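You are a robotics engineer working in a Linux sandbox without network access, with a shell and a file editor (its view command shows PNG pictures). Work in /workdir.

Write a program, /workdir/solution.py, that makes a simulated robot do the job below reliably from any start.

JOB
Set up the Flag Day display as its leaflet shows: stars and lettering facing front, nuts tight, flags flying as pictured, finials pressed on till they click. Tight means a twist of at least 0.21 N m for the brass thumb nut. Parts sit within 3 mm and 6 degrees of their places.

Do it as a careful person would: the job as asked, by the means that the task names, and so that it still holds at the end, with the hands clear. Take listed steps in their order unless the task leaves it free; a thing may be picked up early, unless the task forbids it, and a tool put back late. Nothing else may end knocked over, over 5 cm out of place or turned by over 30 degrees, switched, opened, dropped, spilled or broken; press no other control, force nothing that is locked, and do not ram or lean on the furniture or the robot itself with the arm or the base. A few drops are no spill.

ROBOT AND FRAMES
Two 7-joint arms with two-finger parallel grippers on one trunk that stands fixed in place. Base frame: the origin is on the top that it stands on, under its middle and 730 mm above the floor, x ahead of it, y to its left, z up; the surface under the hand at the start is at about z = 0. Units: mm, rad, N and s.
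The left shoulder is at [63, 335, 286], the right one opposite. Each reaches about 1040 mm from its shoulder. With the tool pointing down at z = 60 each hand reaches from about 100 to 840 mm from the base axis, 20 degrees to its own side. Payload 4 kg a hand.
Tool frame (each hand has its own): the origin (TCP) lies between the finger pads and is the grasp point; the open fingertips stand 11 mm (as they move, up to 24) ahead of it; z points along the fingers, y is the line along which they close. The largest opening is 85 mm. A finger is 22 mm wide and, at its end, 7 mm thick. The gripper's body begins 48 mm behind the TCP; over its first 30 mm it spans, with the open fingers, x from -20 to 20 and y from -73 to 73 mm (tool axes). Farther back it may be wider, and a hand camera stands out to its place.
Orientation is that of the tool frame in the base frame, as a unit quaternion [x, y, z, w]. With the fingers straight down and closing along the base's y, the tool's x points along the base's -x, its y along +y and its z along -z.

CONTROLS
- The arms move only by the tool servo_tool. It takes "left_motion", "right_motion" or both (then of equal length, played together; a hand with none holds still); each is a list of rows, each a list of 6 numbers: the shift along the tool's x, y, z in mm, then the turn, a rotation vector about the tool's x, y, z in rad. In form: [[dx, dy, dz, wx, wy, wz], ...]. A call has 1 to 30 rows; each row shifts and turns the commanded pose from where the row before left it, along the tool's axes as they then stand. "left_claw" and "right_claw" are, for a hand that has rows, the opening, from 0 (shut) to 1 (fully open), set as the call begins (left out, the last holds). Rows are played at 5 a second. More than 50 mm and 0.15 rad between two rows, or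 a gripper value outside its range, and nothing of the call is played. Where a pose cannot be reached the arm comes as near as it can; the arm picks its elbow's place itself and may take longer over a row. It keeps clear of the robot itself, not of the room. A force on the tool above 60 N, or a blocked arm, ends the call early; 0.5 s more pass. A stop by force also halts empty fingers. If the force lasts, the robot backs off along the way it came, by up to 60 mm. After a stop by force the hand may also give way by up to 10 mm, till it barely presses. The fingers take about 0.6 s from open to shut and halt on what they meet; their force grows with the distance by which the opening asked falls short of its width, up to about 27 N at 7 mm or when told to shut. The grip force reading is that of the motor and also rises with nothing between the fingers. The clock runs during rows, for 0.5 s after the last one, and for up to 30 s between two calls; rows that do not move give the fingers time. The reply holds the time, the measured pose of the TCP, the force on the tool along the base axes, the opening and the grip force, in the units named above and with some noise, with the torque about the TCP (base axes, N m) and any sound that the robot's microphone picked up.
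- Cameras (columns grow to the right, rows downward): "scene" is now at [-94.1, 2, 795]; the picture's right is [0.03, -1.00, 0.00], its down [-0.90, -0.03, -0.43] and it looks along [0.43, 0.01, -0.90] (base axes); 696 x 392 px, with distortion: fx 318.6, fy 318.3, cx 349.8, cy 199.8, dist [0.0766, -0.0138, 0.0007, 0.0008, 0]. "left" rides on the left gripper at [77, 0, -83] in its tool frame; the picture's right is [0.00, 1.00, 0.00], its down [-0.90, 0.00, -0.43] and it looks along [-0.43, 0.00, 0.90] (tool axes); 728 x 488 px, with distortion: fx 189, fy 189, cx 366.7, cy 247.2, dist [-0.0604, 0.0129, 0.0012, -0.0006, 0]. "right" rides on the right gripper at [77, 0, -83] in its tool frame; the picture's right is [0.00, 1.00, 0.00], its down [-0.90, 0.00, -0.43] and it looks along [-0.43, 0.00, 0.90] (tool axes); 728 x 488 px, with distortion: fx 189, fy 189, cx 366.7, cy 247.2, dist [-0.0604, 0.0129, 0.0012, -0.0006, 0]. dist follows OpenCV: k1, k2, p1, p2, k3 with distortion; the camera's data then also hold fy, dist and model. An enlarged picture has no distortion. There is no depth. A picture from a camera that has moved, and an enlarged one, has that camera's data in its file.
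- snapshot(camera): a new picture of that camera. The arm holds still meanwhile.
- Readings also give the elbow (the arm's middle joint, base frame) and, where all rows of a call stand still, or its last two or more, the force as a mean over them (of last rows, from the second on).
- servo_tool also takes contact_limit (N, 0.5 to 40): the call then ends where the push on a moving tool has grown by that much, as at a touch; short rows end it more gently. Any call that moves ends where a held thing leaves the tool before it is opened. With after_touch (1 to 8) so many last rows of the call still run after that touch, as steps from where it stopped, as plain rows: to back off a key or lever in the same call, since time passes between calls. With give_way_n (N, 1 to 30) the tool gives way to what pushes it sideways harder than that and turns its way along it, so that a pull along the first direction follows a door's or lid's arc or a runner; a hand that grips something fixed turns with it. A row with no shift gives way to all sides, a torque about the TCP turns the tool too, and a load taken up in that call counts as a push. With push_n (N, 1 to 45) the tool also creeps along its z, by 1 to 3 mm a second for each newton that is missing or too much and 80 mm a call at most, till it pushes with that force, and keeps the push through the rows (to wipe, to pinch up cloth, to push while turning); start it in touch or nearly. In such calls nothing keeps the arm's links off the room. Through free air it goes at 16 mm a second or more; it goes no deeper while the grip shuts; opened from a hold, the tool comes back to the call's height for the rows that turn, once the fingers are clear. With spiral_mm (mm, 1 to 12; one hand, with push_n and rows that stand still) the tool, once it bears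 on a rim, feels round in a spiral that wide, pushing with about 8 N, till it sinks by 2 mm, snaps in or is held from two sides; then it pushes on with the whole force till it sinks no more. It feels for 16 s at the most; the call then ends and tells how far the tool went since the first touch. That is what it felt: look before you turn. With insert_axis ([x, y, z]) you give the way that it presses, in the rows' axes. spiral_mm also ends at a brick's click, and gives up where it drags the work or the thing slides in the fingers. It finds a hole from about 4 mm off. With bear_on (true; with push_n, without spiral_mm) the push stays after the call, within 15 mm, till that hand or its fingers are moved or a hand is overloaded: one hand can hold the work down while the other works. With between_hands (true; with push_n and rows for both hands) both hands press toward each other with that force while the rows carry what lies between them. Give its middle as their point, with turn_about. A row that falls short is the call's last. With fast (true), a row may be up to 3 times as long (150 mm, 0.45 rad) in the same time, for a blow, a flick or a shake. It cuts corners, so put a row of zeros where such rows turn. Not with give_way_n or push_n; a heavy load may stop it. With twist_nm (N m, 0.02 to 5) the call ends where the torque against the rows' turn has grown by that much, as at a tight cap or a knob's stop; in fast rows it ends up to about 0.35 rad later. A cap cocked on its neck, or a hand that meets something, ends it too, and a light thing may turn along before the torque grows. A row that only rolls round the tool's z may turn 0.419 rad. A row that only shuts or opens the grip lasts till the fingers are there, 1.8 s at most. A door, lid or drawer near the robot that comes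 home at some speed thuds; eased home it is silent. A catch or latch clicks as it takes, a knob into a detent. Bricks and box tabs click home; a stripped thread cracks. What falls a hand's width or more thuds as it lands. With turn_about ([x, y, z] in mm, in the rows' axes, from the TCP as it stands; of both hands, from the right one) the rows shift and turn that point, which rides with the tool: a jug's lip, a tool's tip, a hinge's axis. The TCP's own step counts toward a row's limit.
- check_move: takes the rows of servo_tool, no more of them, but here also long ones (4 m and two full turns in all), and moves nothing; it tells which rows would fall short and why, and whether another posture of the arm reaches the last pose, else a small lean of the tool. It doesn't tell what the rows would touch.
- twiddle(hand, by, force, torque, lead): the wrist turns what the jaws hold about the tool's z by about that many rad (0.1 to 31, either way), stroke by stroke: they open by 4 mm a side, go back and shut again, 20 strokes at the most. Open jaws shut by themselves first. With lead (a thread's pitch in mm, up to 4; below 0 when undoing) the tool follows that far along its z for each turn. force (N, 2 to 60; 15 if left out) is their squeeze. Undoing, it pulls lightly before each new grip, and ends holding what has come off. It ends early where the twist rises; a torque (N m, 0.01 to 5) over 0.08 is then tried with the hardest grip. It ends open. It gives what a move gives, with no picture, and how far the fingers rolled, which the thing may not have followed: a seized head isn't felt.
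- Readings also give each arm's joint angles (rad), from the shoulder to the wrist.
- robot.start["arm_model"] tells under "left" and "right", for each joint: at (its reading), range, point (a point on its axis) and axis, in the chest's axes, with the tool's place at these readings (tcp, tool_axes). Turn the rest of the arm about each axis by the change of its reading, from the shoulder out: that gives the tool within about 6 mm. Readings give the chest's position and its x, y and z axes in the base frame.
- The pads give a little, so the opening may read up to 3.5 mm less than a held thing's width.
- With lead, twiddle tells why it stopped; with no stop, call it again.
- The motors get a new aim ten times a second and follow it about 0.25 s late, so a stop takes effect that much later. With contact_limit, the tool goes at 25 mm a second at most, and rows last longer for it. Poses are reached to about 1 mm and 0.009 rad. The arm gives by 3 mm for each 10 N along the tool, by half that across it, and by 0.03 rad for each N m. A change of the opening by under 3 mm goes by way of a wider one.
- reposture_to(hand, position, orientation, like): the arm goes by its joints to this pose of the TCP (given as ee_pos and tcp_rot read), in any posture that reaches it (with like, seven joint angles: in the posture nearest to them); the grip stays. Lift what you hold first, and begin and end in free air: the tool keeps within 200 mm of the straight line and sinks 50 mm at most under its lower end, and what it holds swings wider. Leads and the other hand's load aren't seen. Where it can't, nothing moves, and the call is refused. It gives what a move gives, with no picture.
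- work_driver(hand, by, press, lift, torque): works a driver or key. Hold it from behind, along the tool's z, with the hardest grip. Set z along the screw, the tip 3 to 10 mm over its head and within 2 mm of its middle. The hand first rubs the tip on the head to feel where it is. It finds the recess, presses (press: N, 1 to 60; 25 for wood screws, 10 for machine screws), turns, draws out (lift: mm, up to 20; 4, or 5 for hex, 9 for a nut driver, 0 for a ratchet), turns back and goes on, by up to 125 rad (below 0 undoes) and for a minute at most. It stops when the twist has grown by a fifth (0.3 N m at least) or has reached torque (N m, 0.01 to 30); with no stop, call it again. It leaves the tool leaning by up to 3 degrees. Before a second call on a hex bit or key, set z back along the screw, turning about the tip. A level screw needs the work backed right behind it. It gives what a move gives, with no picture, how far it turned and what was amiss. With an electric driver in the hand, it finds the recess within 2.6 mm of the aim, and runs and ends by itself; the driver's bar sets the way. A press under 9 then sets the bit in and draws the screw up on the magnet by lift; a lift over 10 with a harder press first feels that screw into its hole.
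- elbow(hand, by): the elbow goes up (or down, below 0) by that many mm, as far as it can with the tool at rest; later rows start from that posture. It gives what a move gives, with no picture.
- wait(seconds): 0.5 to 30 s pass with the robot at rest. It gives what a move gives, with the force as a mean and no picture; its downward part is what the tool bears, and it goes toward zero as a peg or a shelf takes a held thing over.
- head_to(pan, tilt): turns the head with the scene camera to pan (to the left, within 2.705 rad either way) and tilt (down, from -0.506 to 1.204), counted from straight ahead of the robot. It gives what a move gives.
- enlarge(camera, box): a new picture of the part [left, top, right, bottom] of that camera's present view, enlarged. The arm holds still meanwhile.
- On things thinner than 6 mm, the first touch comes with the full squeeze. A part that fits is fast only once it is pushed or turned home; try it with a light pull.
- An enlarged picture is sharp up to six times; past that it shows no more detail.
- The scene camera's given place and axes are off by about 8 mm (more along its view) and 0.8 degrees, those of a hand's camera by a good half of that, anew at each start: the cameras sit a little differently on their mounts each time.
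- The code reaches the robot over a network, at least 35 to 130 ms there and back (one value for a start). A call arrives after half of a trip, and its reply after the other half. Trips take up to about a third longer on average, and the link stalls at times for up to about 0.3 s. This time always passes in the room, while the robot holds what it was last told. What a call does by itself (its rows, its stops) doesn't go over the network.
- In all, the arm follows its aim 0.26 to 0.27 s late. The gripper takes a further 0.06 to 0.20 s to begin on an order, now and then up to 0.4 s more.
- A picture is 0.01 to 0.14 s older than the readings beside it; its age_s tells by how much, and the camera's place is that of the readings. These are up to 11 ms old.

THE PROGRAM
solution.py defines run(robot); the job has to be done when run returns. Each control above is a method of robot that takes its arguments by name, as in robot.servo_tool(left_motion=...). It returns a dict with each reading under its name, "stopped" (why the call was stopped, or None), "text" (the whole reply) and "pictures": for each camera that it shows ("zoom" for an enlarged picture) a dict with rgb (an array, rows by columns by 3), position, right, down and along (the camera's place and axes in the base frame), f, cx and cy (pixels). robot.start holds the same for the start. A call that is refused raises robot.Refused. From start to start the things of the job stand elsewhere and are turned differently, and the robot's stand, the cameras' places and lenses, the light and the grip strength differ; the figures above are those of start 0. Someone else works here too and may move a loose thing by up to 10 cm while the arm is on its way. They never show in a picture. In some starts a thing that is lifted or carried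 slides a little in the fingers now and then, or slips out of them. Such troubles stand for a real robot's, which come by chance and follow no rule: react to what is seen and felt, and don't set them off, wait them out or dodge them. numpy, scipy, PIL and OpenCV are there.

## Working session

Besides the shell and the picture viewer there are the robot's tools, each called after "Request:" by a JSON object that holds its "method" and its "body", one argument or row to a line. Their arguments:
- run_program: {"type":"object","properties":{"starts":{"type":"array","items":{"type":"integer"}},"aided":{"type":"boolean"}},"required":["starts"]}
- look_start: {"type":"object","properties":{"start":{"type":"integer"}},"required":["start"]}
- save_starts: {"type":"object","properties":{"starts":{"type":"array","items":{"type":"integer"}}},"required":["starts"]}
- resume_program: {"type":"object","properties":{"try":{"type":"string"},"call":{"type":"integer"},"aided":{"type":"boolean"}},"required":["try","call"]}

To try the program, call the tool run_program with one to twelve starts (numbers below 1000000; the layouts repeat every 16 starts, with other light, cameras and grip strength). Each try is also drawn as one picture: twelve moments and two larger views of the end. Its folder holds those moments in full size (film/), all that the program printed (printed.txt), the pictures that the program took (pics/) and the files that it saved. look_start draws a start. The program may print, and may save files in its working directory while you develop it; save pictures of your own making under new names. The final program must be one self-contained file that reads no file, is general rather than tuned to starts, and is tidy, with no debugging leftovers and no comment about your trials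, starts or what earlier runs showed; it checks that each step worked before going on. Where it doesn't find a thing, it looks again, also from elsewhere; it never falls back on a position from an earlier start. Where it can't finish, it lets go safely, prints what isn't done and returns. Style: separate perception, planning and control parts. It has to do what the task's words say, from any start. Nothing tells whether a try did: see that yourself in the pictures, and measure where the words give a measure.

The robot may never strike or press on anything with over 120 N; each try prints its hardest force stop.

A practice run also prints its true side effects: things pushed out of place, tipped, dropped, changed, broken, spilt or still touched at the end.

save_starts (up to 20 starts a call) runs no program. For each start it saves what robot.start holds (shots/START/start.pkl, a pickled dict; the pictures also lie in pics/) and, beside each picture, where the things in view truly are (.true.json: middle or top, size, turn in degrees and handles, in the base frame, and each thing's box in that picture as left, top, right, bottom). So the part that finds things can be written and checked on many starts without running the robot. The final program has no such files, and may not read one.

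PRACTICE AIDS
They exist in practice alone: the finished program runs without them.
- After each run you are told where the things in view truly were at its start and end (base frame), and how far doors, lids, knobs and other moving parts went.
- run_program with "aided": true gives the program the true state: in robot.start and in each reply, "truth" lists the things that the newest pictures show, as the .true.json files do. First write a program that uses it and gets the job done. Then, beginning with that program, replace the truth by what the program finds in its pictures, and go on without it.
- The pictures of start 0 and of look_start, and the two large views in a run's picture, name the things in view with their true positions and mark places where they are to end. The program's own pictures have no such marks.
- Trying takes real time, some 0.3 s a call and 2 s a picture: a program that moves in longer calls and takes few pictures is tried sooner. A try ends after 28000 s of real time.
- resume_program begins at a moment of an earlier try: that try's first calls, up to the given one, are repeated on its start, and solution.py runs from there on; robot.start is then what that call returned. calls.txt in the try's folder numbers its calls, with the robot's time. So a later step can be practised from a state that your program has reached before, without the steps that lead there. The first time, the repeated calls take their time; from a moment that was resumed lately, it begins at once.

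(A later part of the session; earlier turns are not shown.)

Request:
{"method": "run_program", "body": {
  "starts": [161,162,163,164,165,166,167,168,169,170,171,172]
}}

```text
start 161: the program ran to its end; ended at 987 s after 457 calls; force stops 0; side effects: none; picture: runs/056_start161/film.png
truly, at the start (base frame, mm): cast iron foot middle [364.0, -44.0, 27.0], turned -87.0 degrees; red plinth middle [283.0, 315.0, 6.0], turned 9.0 degrees; starred arch middle [253.0, 184.0, 32.0], turned -15.0 degrees; red-staffed tin flag middle [274.0, -316.0, 84.0], turned -82.0 degrees; blue-staffed tin flag middle [385.0, -301.0, 91.0], turned -82.0 degrees; white-staffed tin flag middle [496.0, -286.0, 99.0], turned -82.0 degrees; blue-staffed tin flag middle [440.0, -293.0, 91.0], turned -82.0 degrees; red-staffed tin flag middle [329.0, -308.0, 84.0], turned -82.0 degrees; flag day plaque middle [515.0, -45.0, 26.0], turned -95.0 degrees; gilt finial middle [268.0, 32.0, 17.0], turned 163.0 degrees; gilt finial middle [265.0, -27.0, 17.0], turned 166.0 degrees; gilt finial middle [179.0, -69.0, 17.0], turned -30.0 degrees; gilt finial middle [251.0, -107.0, 17.0], turned 21.0 degrees; gilt finial middle [201.0, -107.0, 17.0], turned 152.0 degrees; brass thumb nut middle [414.0, 132.0, 7.0], turned -163.0 degrees; brass thumb nut middle [469.0, -142.0, 7.0], turned 163.0 degrees
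truly, at the end (base frame, mm): cast iron foot middle [364.0, -45.0, 27.0], turned -87.0 degrees; red plinth middle [376.0, -45.0, 24.0], turned 93.0 degrees; starred arch middle [376.0, -44.0, 62.0], turned -87.0 degrees; red-staffed tin flag middle [355.0, 58.0, 80.0], turned 94.0 degrees; blue-staffed tin flag middle [380.0, -124.0, 122.0], turned -88.0 degrees; white-staffed tin flag middle [395.0, -83.0, 153.0], turned -85.0 degrees; blue-staffed tin flag middle [372.0, 35.0, 122.0], turned 94.0 degrees; red-staffed tin flag middle [367.0, -148.0, 80.0], turned -89.0 degrees; flag day plaque middle [324.0, -46.0, 27.0], turned -87.0 degrees; gilt finial middle [372.0, -180.0, 164.0], turned 49.0 degrees; gilt finial middle [355.0, 90.0, 164.0], turned -141.0 degrees; gilt finial middle [374.0, 37.0, 219.0], turned 32.0 degrees; gilt finial middle [392.0, -49.0, 250.0], turned 25.0 degrees; gilt finial middle [381.0, -126.0, 219.0], turned 31.0 degrees; brass thumb nut middle [371.0, 54.0, 51.0], turned -173.0 degrees; brass thumb nut middle [381.0, -142.0, 51.0], turned 127.0 degrees

start 162: the program ran to its end; ended at 1275 s after 577 calls; force stops 0; side effects: none; picture: runs/056_start162/film.png
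truly, at the start (base frame, mm): cast iron foot middle [348.0, -67.0, 27.0], turned -87.0 degrees; red plinth middle [360.0, 150.0, 6.0], turned 0.0 degrees; starred arch middle [273.0, 284.0, 32.0], turned -32.0 degrees; red-staffed tin flag middle [215.0, -335.0, 84.0], turned -89.0 degrees; blue-staffed tin flag middle [327.0, -333.0, 91.0], turned -89.0 degrees; white-staffed tin flag middle [439.0, -332.0, 99.0], turned -89.0 degrees; blue-staffed tin flag middle [383.0, -333.0, 91.0], turned -89.0 degrees; red-staffed tin flag middle [271.0, -334.0, 84.0], turned -89.0 degrees; flag day plaque middle [471.0, -27.0, 26.0], turned -98.0 degrees; gilt finial middle [189.0, 16.0, 17.0], turned 155.0 degrees; gilt finial middle [195.0, -51.0, 17.0], turned -175.0 degrees; gilt finial middle [251.0, 39.0, 17.0], turned -58.0 degrees; gilt finial middle [251.0, -36.0, 17.0], turned 178.0 degrees; gilt finial middle [220.0, -162.0, 17.0], turned 153.0 degrees; brass thumb nut middle [485.0, 84.0, 7.0], turned -160.0 degrees; brass thumb nut middle [478.0, -146.0, 7.0], turned 154.0 degrees
truly, at the end (base frame, mm): cast iron foot middle [347.0, -68.0, 27.0], turned -88.0 degrees; red plinth middle [359.0, -67.0, 24.0], turned 92.0 degrees; starred arch middle [359.0, -67.0, 62.0], turned -88.0 degrees; red-staffed tin flag middle [339.0, 35.0, 80.0], turned 92.0 degrees; blue-staffed tin flag middle [364.0, -147.0, 122.0], turned -87.0 degrees; white-staffed tin flag middle [377.0, -106.0, 153.0], turned -87.0 degrees; blue-staffed tin flag middle [355.0, 12.0, 122.0], turned 93.0 degrees; red-staffed tin flag middle [347.0, -171.0, 80.0], turned -87.0 degrees; flag day plaque middle [307.0, -69.0, 27.0], turned -87.0 degrees; gilt finial middle [337.0, 68.0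, 164.0], turned -61.0 degrees; gilt finial middle [377.0, -72.0, 250.0], turned 157.0 degrees; gilt finial middle [346.0, -204.0, 164.0], turned -156.0 degrees; gilt finial middle [365.0, -149.0, 219.0], turned 107.0 degrees; gilt finial middle [356.0, 14.0, 219.0], turned -116.0 degrees; brass thumb nut middle [355.0, 31.0, 51.0], turned -175.0 degrees; brass thumb nut middle [363.0, -165.0, 51.0], turned 12.0 degrees

start 163: the program ran to its end; ended at 1086 s after 493 calls; force stops 0; side effects: none; picture: runs/056_start163/film.png
truly, at the start (base frame, mm): cast iron foot middle [225.0, 39.0, 27.0], turned -93.0 degrees; red plinth middle [255.0, 252.0, 6.0], turned 1.0 degrees; starred arch middle [288.0, 327.0, 32.0], turned -1.0 degrees; red-staffed tin flag middle [141.0, -184.0, 84.0], turned -106.0 degrees; blue-staffed tin flag middle [249.0, -215.0, 91.0], turned -106.0 degrees; white-staffed tin flag middle [357.0, -245.0, 99.0], turned -106.0 degrees; blue-staffed tin flag middle [303.0, -230.0, 91.0], turned -106.0 degrees; red-staffed tin flag middle [195.0, -200.0, 84.0], turned -106.0 degrees; flag day plaque middle [330.0, 82.0, 26.0], turned -90.0 degrees; gilt finial middle [107.0, 164.0, 17.0], turned 87.0 degrees; gilt finial middle [91.0, 47.0, 17.0], turned 167.0 degrees; gilt finial middle [104.0, 120.0, 17.0], turned 145.0 degrees; gilt finial middle [129.0, 50.0, 17.0], turned 173.0 degrees; gilt finial middle [132.0, 7.0, 17.0], turned -167.0 degrees; brass thumb nut middle [377.0, 181.0, 7.0], turned 148.0 degrees; brass thumb nut middle [389.0, 82.0, 7.0], turned -172.0 degrees
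truly, at the end (base frame, mm): cast iron foot middle [225.0, 39.0, 27.0], turned -93.0 degrees; red plinth middle [237.0, 38.0, 24.0], turned 87.0 degrees; starred arch middle [237.0, 37.0, 62.0], turned -93.0 degrees; red-staffed tin flag middle [227.0, 141.0, 80.0], turned 88.0 degrees; blue-staffed tin flag middle [234.0, -42.0, 122.0], turned -92.0 degrees; white-staffed tin flag middle [250.0, -3.0, 153.0], turned -91.0 degrees; blue-staffed tin flag middle [241.0, 117.0, 122.0], turned 87.0 degrees; red-staffed tin flag middle [216.0, -65.0, 80.0], turned -93.0 degrees; flag day plaque middle [185.0, 41.0, 27.0], turned -93.0 degrees; gilt finial middle [229.0, 174.0, 164.0], turned 175.0 degrees; gilt finial middle [235.0, -44.0, 219.0], turned 90.0 degrees; gilt finial middle [243.0, 119.0, 219.0], turned -145.0 degrees; gilt finial middle [249.0, 31.0, 250.0], turned 141.0 degrees; gilt finial middle [215.0, -97.0, 164.0], turned 139.0 degrees; brass thumb nut middle [242.0, 136.0, 51.0], turned 120.0 degrees; brass thumb nut middle [231.0, -60.0, 51.0], turned 140.0 degrees

start 164: the program ran to its end; ended at 1025 s after 471 calls; force stops 0; side effects: none; picture: runs/056_start164/film.png
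truly, at the start (base frame, mm): cast iron foot middle [346.0, -57.0, 27.0], turned 81.0 degrees; red plinth middle [414.0, 186.0, 6.0], turned -3.0 degrees; starred arch middle [367.0, 286.0, 32.0], turned 8.0 degrees; red-staffed tin flag middle [257.0, -318.0, 84.0], turned -87.0 degrees; blue-staffed tin flag middle [369.0, -311.0, 91.0], turned -87.0 degrees; white-staffed tin flag middle [480.0, -305.0, 99.0], turned -87.0 degrees; blue-staffed tin flag middle [424.0, -308.0, 91.0], turned -87.0 degrees; red-staffed tin flag middle [313.0, -314.0, 84.0], turned -87.0 degrees; flag day plaque middle [477.0, -24.0, 26.0], turned -96.0 degrees; gilt finial middle [332.0, 124.0, 17.0], turned 178.0 degrees; gilt finial middle [199.0, -106.0, 17.0], turned 165.0 degrees; gilt finial middle [214.0, 40.0, 17.0], turned -157.0 degrees; gilt finial middle [238.0, -102.0, 17.0], turned -171.0 degrees; gilt finial middle [209.0, -166.0, 17.0], turned -148.0 degrees; brass thumb nut middle [471.0, 72.0, 7.0], turned -165.0 degrees; brass thumb nut middle [492.0, -123.0, 7.0], turned 154.0 degrees
truly, at the end (base frame, mm): cast iron foot middle [345.0, -57.0, 27.0], turned 81.0 degrees; red plinth middle [333.0, -56.0, 24.0], turned 81.0 degrees; starred arch middle [333.0, -56.0, 62.0], turned 81.0 degrees; red-staffed tin flag middle [331.0, -160.0, 80.0], turned -97.0 degrees; blue-staffed tin flag middle [346.0, 22.0, 122.0], turned 82.0 degrees; white-staffed tin flag middle [324.0, -15.0, 153.0], turned 81.0 degrees; blue-staffed tin flag middle [320.0, -134.0, 122.0], turned -99.0 degrees; red-staffed tin flag middle [365.0, 43.0, 80.0], turned 83.0 degrees; flag day plaque middle [385.0, -63.0, 27.0], turned 81.0 degrees; gilt finial middle [319.0, -136.0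, 219.0], turned 60.0 degrees; gilt finial middle [318.0, -48.0, 250.0], turned 140.0 degrees; gilt finial middle [349.0, 24.0, 219.0], turned 151.0 degrees; gilt finial middle [323.0, -192.0, 164.0], turned 95.0 degrees; gilt finial middle [372.0, 75.0, 164.0], turned -74.0 degrees; brass thumb nut middle [349.0, 42.0, 51.0], turned 145.0 degrees; brass thumb nut middle [318.0, -152.0, 51.0], turned 85.0 degrees

start 165: the program ran to its end; ended at 1073 s after 479 calls; force stops 0; side effects: none; picture: runs/056_start165/film.png
truly, at the start (base frame, mm): cast iron foot middle [354.0, -58.0, 27.0], turned -100.0 degrees; red plinth middle [314.0, 149.0, 6.0], turned -2.0 degrees; starred arch middle [372.0, 261.0, 32.0], turned -19.0 degrees; red-staffed tin flag middle [261.0, -322.0, 84.0], turned -92.0 degrees; blue-staffed tin flag middle [373.0, -326.0, 91.0], turned -92.0 degrees; white-staffed tin flag middle [485.0, -329.0, 99.0], turned -92.0 degrees; blue-staffed tin flag middle [429.0, -327.0, 91.0], turned -92.0 degrees; red-staffed tin flag middle [317.0, -324.0, 84.0], turned -92.0 degrees; flag day plaque middle [482.0, -24.0, 26.0], turned -71.0 degrees; gilt finial middle [160.0, -27.0, 17.0], turned -171.0 degrees; gilt finial middle [195.0, 27.0, 17.0], turned 168.0 degrees; gilt finial middle [207.0, -30.0, 17.0], turned -178.0 degrees; gilt finial middle [192.0, -90.0, 17.0], turned -164.0 degrees; gilt finial middle [326.0, -221.0, 17.0], turned 180.0 degrees; brass thumb nut middle [475.0, 108.0, 7.0], turned -176.0 degrees; brass thumb nut middle [468.0, -156.0, 7.0], turned 35.0 degrees
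truly, at the end (base frame, mm): cast iron foot middle [354.0, -58.0, 27.0], turned -100.0 degrees; red plinth middle [366.0, -60.0, 24.0], turned 80.0 degrees; starred arch middle [365.0, -59.0, 62.0], turned -100.0 degrees; red-staffed tin flag middle [367.0, 45.0, 80.0], turned 83.0 degrees; blue-staffed tin flag middle [352.0, -138.0, 122.0], turned -99.0 degrees; white-staffed tin flag middle [375.0, -101.0, 153.0], turned -100.0 degrees; blue-staffed tin flag middle [379.0, 19.0, 122.0], turned 83.0 degrees; red-staffed tin flag middle [336.0, -159.0, 80.0], turned -98.0 degrees; flag day plaque middle [314.0, -51.0, 27.0], turned -100.0 degrees; gilt finial middle [381.0, -67.0, 250.0], turned -167.0 degrees; gilt finial middle [351.0, -139.0, 219.0], turned 35.0 degrees; gilt finial middle [374.0, 77.0, 164.0], turned -117.0 degrees; gilt finial middle [381.0, 21.0, 219.0], turned -97.0 degrees; gilt finial middle [332.0, -191.0, 164.0], turned 148.0 degrees; brass thumb nut middle [349.0, -157.0, 51.0], turned 102.0 degrees; brass thumb nut middle [382.0, 36.0, 51.0], turned 20.0 degrees

start 166: the program ran to its end; ended at 990 s after 419 calls; force stops 0; side effects: none; picture: runs/056_start166/film.png
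truly, at the start (base frame, mm): cast iron foot middle [244.0, 20.0, 27.0], turned -87.0 degrees; red plinth middle [279.0, 251.0, 6.0], turned 9.0 degrees; starred arch middle [323.0, 366.0, 32.0], turned -176.0 degrees; red-staffed tin flag middle [146.0, -273.0, 84.0], turned -77.0 degrees; blue-staffed tin flag middle [255.0, -247.0, 91.0], turned -77.0 degrees; white-staffed tin flag middle [364.0, -222.0, 99.0], turned -77.0 degrees; blue-staffed tin flag middle [310.0, -234.0, 91.0], turned -77.0 degrees; red-staffed tin flag middle [201.0, -260.0, 84.0], turned -77.0 degrees; flag day plaque middle [410.0, 62.0, 26.0], turned -95.0 degrees; gilt finial middle [115.0, 218.0, 17.0], turned -176.0 degrees; gilt finial middle [71.0, 38.0, 17.0], turned 95.0 degrees; gilt finial middle [145.0, 53.0, 17.0], turned -178.0 degrees; gilt finial middle [143.0, 7.0, 17.0], turned 89.0 degrees; gilt finial middle [150.0, -74.0, 17.0], turned -179.0 degrees; brass thumb nut middle [377.0, 156.0, 7.0], turned 169.0 degrees; brass thumb nut middle [351.0, 40.0, 7.0], turned -176.0 degrees
truly, at the end (base frame, mm): cast iron foot middle [244.0, 20.0, 27.0], turned -87.0 degrees; red plinth middle [255.0, 20.0, 24.0], turned 93.0 degrees; starred arch middle [255.0, 21.0, 62.0], turned -87.0 degrees; red-staffed tin flag middle [133.0, -272.0, 3.0], turned 26.0 degrees; blue-staffed tin flag middle [252.0, 101.0, 122.0], turned 91.0 degrees; white-staffed tin flag middle [275.0, -17.0, 153.0], turned -84.0 degrees; blue-staffed tin flag middle [263.0, -58.0, 122.0], turned -83.0 degrees; red-staffed tin flag middle [246.0, -82.0, 81.0], turned -87.0 degrees; flag day plaque middle [204.0, 18.0, 27.0], turned -87.0 degrees; gilt finial middle [115.0, 218.0, 17.0], turned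 -176.0 degrees; gilt finial middle [71.0, 38.0, 17.0], turned 95.0 degrees; gilt finial middle [145.0, 53.0, 17.0], turned -178.0 degrees; gilt finial middle [143.0, 7.0, 17.0], turned 89.0 degrees; gilt finial middle [150.0, -74.0, 17.0], turned -179.0 degrees; brass thumb nut middle [251.0, 119.0, 51.0], turned -10.0 degrees; brass thumb nut middle [261.0, -77.0, 51.0], turned 127.0 degrees
Stopped, because no part for the left red flag is to be found. Not done: left red flag, finial of the left red flag, finial of the right red flag, finial of the left blue flag, finial of the right blue flag, finial of the white flag.

start 167: the program ran to its end; ended at 1135 s after 488 calls; force stops 0; side effects: none; picture: runs/056_start167/film.png
truly, at the start (base frame, mm): cast iron foot middle [343.0, -369.0, 27.0], turned -100.0 degrees; red plinth middle [327.0, -101.0, 6.0], turned -3.0 degrees; starred arch middle [186.0, 33.0, 32.0], turned 12.0 degrees; red-staffed tin flag middle [214.0, -668.0, 84.0], turned -82.0 degrees; blue-staffed tin flag middle [325.0, -652.0, 91.0], turned -82.0 degrees; white-staffed tin flag middle [436.0, -636.0, 99.0], turned -82.0 degrees; blue-staffed tin flag middle [381.0, -644.0, 91.0], turned -82.0 degrees; red-staffed tin flag middle [270.0, -660.0, 84.0], turned -82.0 degrees; flag day plaque middle [473.0, -314.0, 26.0], turned -94.0 degrees; gilt finial middle [287.0, -208.0, 17.0], turned -154.0 degrees; gilt finial middle [350.0, -166.0, 17.0], turned -172.0 degrees; gilt finial middle [238.0, -348.0, 17.0], turned -162.0 degrees; gilt finial middle [197.0, -385.0, 17.0], turned -9.0 degrees; gilt finial middle [243.0, -482.0, 17.0], turned 168.0 degrees; brass thumb nut middle [480.0, -196.0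, 7.0], turned -58.0 degrees; brass thumb nut middle [458.0, -469.0, 7.0], turned -178.0 degrees
truly, at the end (base frame, mm): cast iron foot middle [343.0, -369.0, 27.0], turned -100.0 degrees; red plinth middle [355.0, -371.0, 24.0], turned 80.0 degrees; starred arch middle [355.0, -371.0, 62.0], turned -100.0 degrees; red-staffed tin flag middle [324.0, -470.0, 80.0], turned -99.0 degrees; blue-staffed tin flag middle [341.0, -450.0, 122.0], turned -100.0 degrees; white-staffed tin flag middle [364.0, -413.0, 153.0], turned -100.0 degrees; blue-staffed tin flag middle [368.0, -293.0, 122.0], turned 82.0 degrees; red-staffed tin flag middle [355.0, -267.0, 80.0], turned 83.0 degrees; flag day plaque middle [304.0, -362.0, 27.0], turned -100.0 degrees; gilt finial middle [341.0, -452.0, 219.0], turned 139.0 degrees; gilt finial middle [372.0, -379.0, 250.0], turned 133.0 degrees; gilt finial middle [361.0, -235.0, 164.0], turned -81.0 degrees; gilt finial middle [369.0, -291.0, 219.0], turned -155.0 degrees; gilt finial middle [319.0, -503.0, 164.0], turned 121.0 degrees; brass thumb nut middle [339.0, -468.0, 51.0], turned -70.0 degrees; brass thumb nut middle [372.0, -274.0, 51.0], turned 162.0 degrees

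start 168: the program ran to its end; ended at 1125 s after 512 calls; force stops 0; side effects: none; picture: runs/056_start168/film.png
truly, at the start (base frame, mm): cast iron foot middle [338.0, -44.0, 27.0], turned -92.0 degrees; red plinth middle [247.0, 170.0, 6.0], turned 178.0 degrees; starred arch middle [563.0, 229.0, 32.0], turned -151.0 degrees; red-staffed tin flag middle [197.0, -326.0, 84.0], turned -74.0 degrees; blue-staffed tin flag middle [304.0, -296.0, 91.0], turned -74.0 degrees; white-staffed tin flag middle [412.0, -265.0, 99.0], turned -74.0 degrees; blue-staffed tin flag middle [358.0, -280.0, 91.0], turned -74.0 degrees; red-staffed tin flag middle [251.0, -311.0, 84.0], turned -74.0 degrees; flag day plaque middle [463.0, -27.0, 26.0], turned -66.0 degrees; gilt finial middle [181.0, -6.0, 17.0], turned 161.0 degrees; gilt finial middle [203.0, 37.0, 17.0], turned -173.0 degrees; gilt finial middle [246.0, 35.0, 17.0], turned 164.0 degrees; gilt finial middle [204.0, -76.0, 17.0], turned 12.0 degrees; gilt finial middle [250.0, -157.0, 17.0], turned 155.0 degrees; brass thumb nut middle [449.0, 109.0, 7.0], turned -173.0 degrees; brass thumb nut middle [489.0, -136.0, 7.0], turned 165.0 degrees
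truly, at the end (base frame, mm): cast iron foot middle [338.0, -44.0, 27.0], turned -92.0 degrees; red plinth middle [349.0, -44.0, 24.0], turned -92.0 degrees; starred arch middle [350.0, -44.0, 62.0], turned -92.0 degrees; red-staffed tin flag middle [331.0, -146.0, 80.0], turned -94.0 degrees; blue-staffed tin flag middle [349.0, -124.0, 122.0], turned -92.0 degrees; white-staffed tin flag middle [363.0, -84.0, 153.0], turned -92.0 degrees; blue-staffed tin flag middle [351.0, 35.0, 122.0], turned 91.0 degrees; red-staffed tin flag middle [339.0, 59.0, 80.0], turned 89.0 degrees; flag day plaque middle [297.0, -42.0, 27.0], turned -92.0 degrees; gilt finial middle [365.0, -50.0, 250.0], turned 126.0 degrees; gilt finial middle [353.0, 37.0, 219.0], turned 173.0 degrees; gilt finial middle [351.0, -126.0, 219.0], turned 87.0 degrees; gilt finial middle [331.0, -179.0, 164.0], turned -170.0 degrees; gilt finial middle [341.0, 92.0, 164.0], turned -103.0 degrees; brass thumb nut middle [347.0, -142.0, 51.0], turned 106.0 degrees; brass thumb nut middle [353.0, 54.0, 51.0], turned 128.0 degrees

start 169: the program ran to its end; ended at 1966 s after 809 calls; force stops 0; side effects: none; picture: runs/056_start169/film.png
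truly, at the start (base frame, mm): cast iron foot middle [365.0, -32.0, 27.0], turned -91.0 degrees; red plinth middle [257.0, 160.0, 6.0], turned -9.0 degrees; starred arch middle [257.0, 299.0, 32.0], turned -19.0 degrees; red-staffed tin flag middle [207.0, -334.0, 84.0], turned -94.0 degrees; blue-staffed tin flag middle [319.0, -343.0, 91.0], turned -94.0 degrees; white-staffed tin flag middle [430.0, -351.0, 99.0], turned -94.0 degrees; blue-staffed tin flag middle [375.0, -346.0, 91.0], turned -94.0 degrees; red-staffed tin flag middle [263.0, -338.0, 84.0], turned -94.0 degrees; flag day plaque middle [473.0, -25.0, 26.0], turned -85.0 degrees; gilt finial middle [255.0, 75.0, 17.0], turned 143.0 degrees; gilt finial middle [277.0, 21.0, 17.0], turned -149.0 degrees; gilt finial middle [196.0, -2.0, 17.0], turned 173.0 degrees; gilt finial middle [232.0, 3.0, 17.0], turned -144.0 degrees; gilt finial middle [276.0, -165.0, 17.0], turned -118.0 degrees; brass thumb nut middle [427.0, 152.0, 7.0], turned 165.0 degrees; brass thumb nut middle [361.0, -219.0, 7.0], turned 169.0 degrees
truly, at the end (base frame, mm): cast iron foot middle [365.0, -32.0, 27.0], turned -91.0 degrees; red plinth middle [377.0, -33.0, 24.0], turned 88.0 degrees; starred arch middle [377.0, -33.0, 62.0], turned -91.0 degrees; red-staffed tin flag middle [366.0, 71.0, 80.0], turned 87.0 degrees; blue-staffed tin flag middle [377.0, -112.0, 122.0], turned -89.0 degrees; white-staffed tin flag middle [393.0, -72.0, 153.0], turned -90.0 degrees; blue-staffed tin flag middle [382.0, 47.0, 122.0], turned 85.0 degrees; red-staffed tin flag middle [366.0, -135.0, 81.0], turned -81.0 degrees; flag day plaque middle [325.0, -30.0, 27.0], turned -91.0 degrees; gilt finial middle [393.0, -38.0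, 250.0], turned -149.0 degrees; gilt finial middle [376.0, -114.0, 219.0], turned 138.0 degrees; gilt finial middle [174.0, -276.0, 8.0], turned -179.0 degrees; gilt finial middle [367.0, 103.0, 164.0], turned -83.0 degrees; gilt finial middle [382.0, 49.0, 219.0], turned -61.0 degrees; brass thumb nut middle [379.0, 66.0, 51.0], turned 118.0 degrees; brass thumb nut middle [375.0, -130.0, 51.0], turned 119.0 degrees
Stopped, because the part for the finial of the right red flag cannot be got at. Not done: finial of the right red flag.

start 170: the program ran to its end; ended at 893 s after 360 calls; force stops 0; side effects: none; picture: runs/056_start170/film.png
truly, at the start (base frame, mm): cast iron foot middle [357.0, -26.0, 27.0], turned -89.0 degrees; red plinth middle [355.0, 161.0, 6.0], turned 1.0 degrees; starred arch middle [292.0, 276.0, 32.0], turned -157.0 degrees; red-staffed tin flag middle [223.0, -342.0, 84.0], turned -88.0 degrees; blue-staffed tin flag middle [335.0, -337.0, 91.0], turned -88.0 degrees; white-staffed tin flag middle [447.0, -333.0, 99.0], turned -88.0 degrees; blue-staffed tin flag middle [391.0, -335.0, 91.0], turned -88.0 degrees; red-staffed tin flag middle [279.0, -340.0, 84.0], turned -88.0 degrees; flag day plaque middle [458.0, -35.0, 26.0], turned -79.0 degrees; gilt finial middle [151.0, -41.0, 17.0], turned -47.0 degrees; gilt finial middle [221.0, 42.0, 17.0], turned 157.0 degrees; gilt finial middle [215.0, -5.0, 17.0], turned 125.0 degrees; gilt finial middle [226.0, -48.0, 17.0], turned -159.0 degrees; gilt finial middle [245.0, -173.0, 17.0], turned 116.0 degrees; brass thumb nut middle [463.0, 63.0, 7.0], turned 180.0 degrees; brass thumb nut middle [450.0, -182.0, 7.0], turned -168.0 degrees
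truly, at the end (base frame, mm): cast iron foot middle [357.0, -26.0, 27.0], turned -89.0 degrees; red plinth middle [335.0, 29.0, 24.0], turned 91.0 degrees; starred arch middle [292.0, 276.0, 32.0], turned -157.0 degrees; red-staffed tin flag middle [223.0, -342.0, 84.0], turned -88.0 degrees; blue-staffed tin flag middle [335.0, -337.0, 91.0], turned -88.0 degrees; white-staffed tin flag middle [447.0, -333.0, 99.0], turned -88.0 degrees; blue-staffed tin flag middle [391.0, -335.0, 91.0], turned -88.0 degrees; red-staffed tin flag middle [279.0, -340.0, 84.0], turned -88.0 degrees; flag day plaque middle [458.0, -35.0, 26.0], turned -79.0 degrees; gilt finial middle [151.0, -41.0, 17.0], turned -47.0 degrees; gilt finial middle [221.0, 42.0, 17.0], turned 157.0 degrees; gilt finial middle [215.0, -5.0, 17.0], turned 125.0 degrees; gilt finial middle [226.0, -48.0, 17.0], turned -159.0 degrees; gilt finial middle [245.0, -173.0, 17.0], turned 116.0 degrees; brass thumb nut middle [463.0, 63.0, 7.0], turned 180.0 degrees; brass thumb nut middle [450.0, -182.0, 7.0], turned -168.0 degrees
Stopped, because no part for the plinth is to be found. Not done: plinth, arch, left nut, right nut, plaque, white flag, right blue flag, left blue flag, right red flag, left red flag, finial of the left red flag, finial of the right red flag, finial of the left blue flag, finial of the right blue flag, finial of the white flag.

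start 171: the program ran to its end; ended at 1130 s after 497 calls; force stops 0; side effects: none; picture: runs/056_start171/film.png
truly, at the start (base frame, mm): cast iron foot middle [317.0, -55.0, 27.0], turned 91.0 degrees; red plinth middle [303.0, 174.0, 6.0], turned -27.0 degrees; starred arch middle [605.0, 203.0, 32.0], turned -154.0 degrees; red-staffed tin flag middle [227.0, -404.0, 84.0], turned -66.0 degrees; blue-staffed tin flag middle [330.0, -359.0, 91.0], turned -66.0 degrees; white-staffed tin flag middle [432.0, -314.0, 99.0], turned -66.0 degrees; blue-staffed tin flag middle [381.0, -336.0, 91.0], turned -66.0 degrees; red-staffed tin flag middle [278.0, -382.0, 84.0], turned -66.0 degrees; flag day plaque middle [469.0, -25.0, 26.0], turned -90.0 degrees; gilt finial middle [188.0, -62.0, 17.0], turned -94.0 degrees; gilt finial middle [202.0, 59.0, 17.0], turned 175.0 degrees; gilt finial middle [224.0, 4.0, 17.0], turned -173.0 degrees; gilt finial middle [230.0, -79.0, 17.0], turned -166.0 degrees; gilt finial middle [248.0, -206.0, 17.0], turned -84.0 degrees; brass thumb nut middle [416.0, 32.0, 7.0], turned 178.0 degrees; brass thumb nut middle [473.0, -137.0, 7.0], turned -162.0 degrees
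truly, at the end (base frame, mm): cast iron foot middle [317.0, -55.0, 27.0], turned 91.0 degrees; red plinth middle [305.0, -56.0, 24.0], turned 91.0 degrees; starred arch middle [305.0, -55.0, 62.0], turned 91.0 degrees; red-staffed tin flag middle [323.0, -157.0, 80.0], turned -86.0 degrees; blue-staffed tin flag middle [302.0, 25.0, 122.0], turned 92.0 degrees; white-staffed tin flag middle [289.0, -16.0, 153.0], turned 91.0 degrees; blue-staffed tin flag middle [305.0, -134.0, 122.0], turned -88.0 degrees; red-staffed tin flag middle [318.0, 48.0, 80.0], turned 91.0 degrees; flag day plaque middle [357.0, -54.0, 27.0], turned 91.0 degrees; gilt finial middle [289.0, -50.0, 250.0], turned -79.0 degrees; gilt finial middle [317.0, 81.0, 164.0], turned -74.0 degrees; gilt finial middle [324.0, -190.0, 164.0], turned 63.0 degrees; gilt finial middle [303.0, -136.0, 219.0], turned 123.0 degrees; gilt finial middle [301.0, 27.0, 219.0], turned 41.0 degrees; brass thumb nut middle [303.0, 42.0, 51.0], turned 161.0 degrees; brass thumb nut middle [307.0, -154.0, 51.0], turned 164.0 degrees

start 172: the program ran to its end; ended at 1020 s after 467 calls; force stops 0; side effects: none; picture: runs/056_start172/film.png
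truly, at the start (base frame, mm): cast iron foot middle [366.0, -32.0, 27.0], turned -86.0 degrees; red plinth middle [327.0, 166.0, 6.0], turned -171.0 degrees; starred arch middle [292.0, 258.0, 32.0], turned 0.0 degrees; red-staffed tin flag middle [182.0, -255.0, 84.0], turned -90.0 degrees; blue-staffed tin flag middle [294.0, -256.0, 91.0], turned -90.0 degrees; white-staffed tin flag middle [406.0, -257.0, 99.0], turned -90.0 degrees; blue-staffed tin flag middle [350.0, -257.0, 91.0], turned -90.0 degrees; red-staffed tin flag middle [238.0, -255.0, 84.0], turned -90.0 degrees; flag day plaque middle [471.0, -44.0, 26.0], turned -82.0 degrees; gilt finial middle [145.0, -48.0, 17.0], turned -53.0 degrees; gilt finial middle [250.0, 87.0, 17.0], turned -148.0 degrees; gilt finial middle [244.0, 40.0, 17.0], turned -30.0 degrees; gilt finial middle [196.0, -2.0, 17.0], turned -165.0 degrees; gilt finial middle [219.0, -137.0, 17.0], turned 153.0 degrees; brass thumb nut middle [482.0, 71.0, 7.0], turned -171.0 degrees; brass thumb nut middle [486.0, -146.0, 7.0], turned -175.0 degrees
truly, at the end (base frame, mm): cast iron foot middle [366.0, -32.0, 27.0], turned -86.0 degrees; red plinth middle [378.0, -31.0, 24.0], turned -86.0 degrees; starred arch middle [378.0, -32.0, 62.0], turned -86.0 degrees; red-staffed tin flag middle [371.0, -135.0, 80.0], turned -88.0 degrees; blue-staffed tin flag middle [372.0, 48.0, 122.0], turned 96.0 degrees; white-staffed tin flag middle [396.0, -70.0, 153.0], turned -84.0 degrees; blue-staffed tin flag middle [383.0, -111.0, 122.0], turned -86.0 degrees; red-staffed tin flag middle [354.0, 70.0, 80.0], turned 96.0 degrees; flag day plaque middle [326.0, -35.0, 27.0], turned -86.0 degrees; gilt finial middle [394.0, -36.0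, 250.0], turned -33.0 degrees; gilt finial middle [375.0, -168.0, 164.0], turned 149.0 degrees; gilt finial middle [352.0, 102.0, 164.0], turned 40.0 degrees; gilt finial middle [383.0, -113.0, 219.0], turned 77.0 degrees; gilt finial middle [374.0, 50.0, 219.0], turned -144.0 degrees; brass thumb nut middle [385.0, -129.0, 51.0], turned 92.0 degrees; brass thumb nut middle [370.0, 66.0, 51.0], turned 157.0 degrees
```

```bash
cd /workdir; ls; wc -l src/*.py; ls runs | tail -14; cat runs/056_start166/printed.txt; cat runs/056_start169/printed.txt; cat runs/056_start170/printed.txt
```

```text
__pycache__
dev
pics
runs
shots
solution.py
src
src_039
src_041
src_052
src_056
start0
   377 src/a_models.py
   735 src/b_perception.py
   636 src/c_planning.py
   230 src/d_control.py
   828 src/e_job.py
  2806 total
055_start103
055_start104
056_start161
056_start162
056_start163
056_start164
056_start165
056_start166
056_start167
056_start168
056_start169
056_start170
056_start171
056_start172
Stopped, because no part for the left red flag is to be found. Not done: left red flag, finial of the left red flag, finial of the right red flag, finial of the left blue flag, finial of the right blue flag, finial of the white flag.
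Stopped, because the part for the finial of the right red flag cannot be got at. Not done: finial of the right red flag.
Stopped, because no part for the plinth is to be found. Not done: plinth, arch, left nut, right nut, plaque, white flag, right blue flag, left blue flag, right red flag, left red flag, finial of the left red flag, finial of the right red flag, finial of the left blue flag, finial of the right blue flag, finial of the white flag.
```

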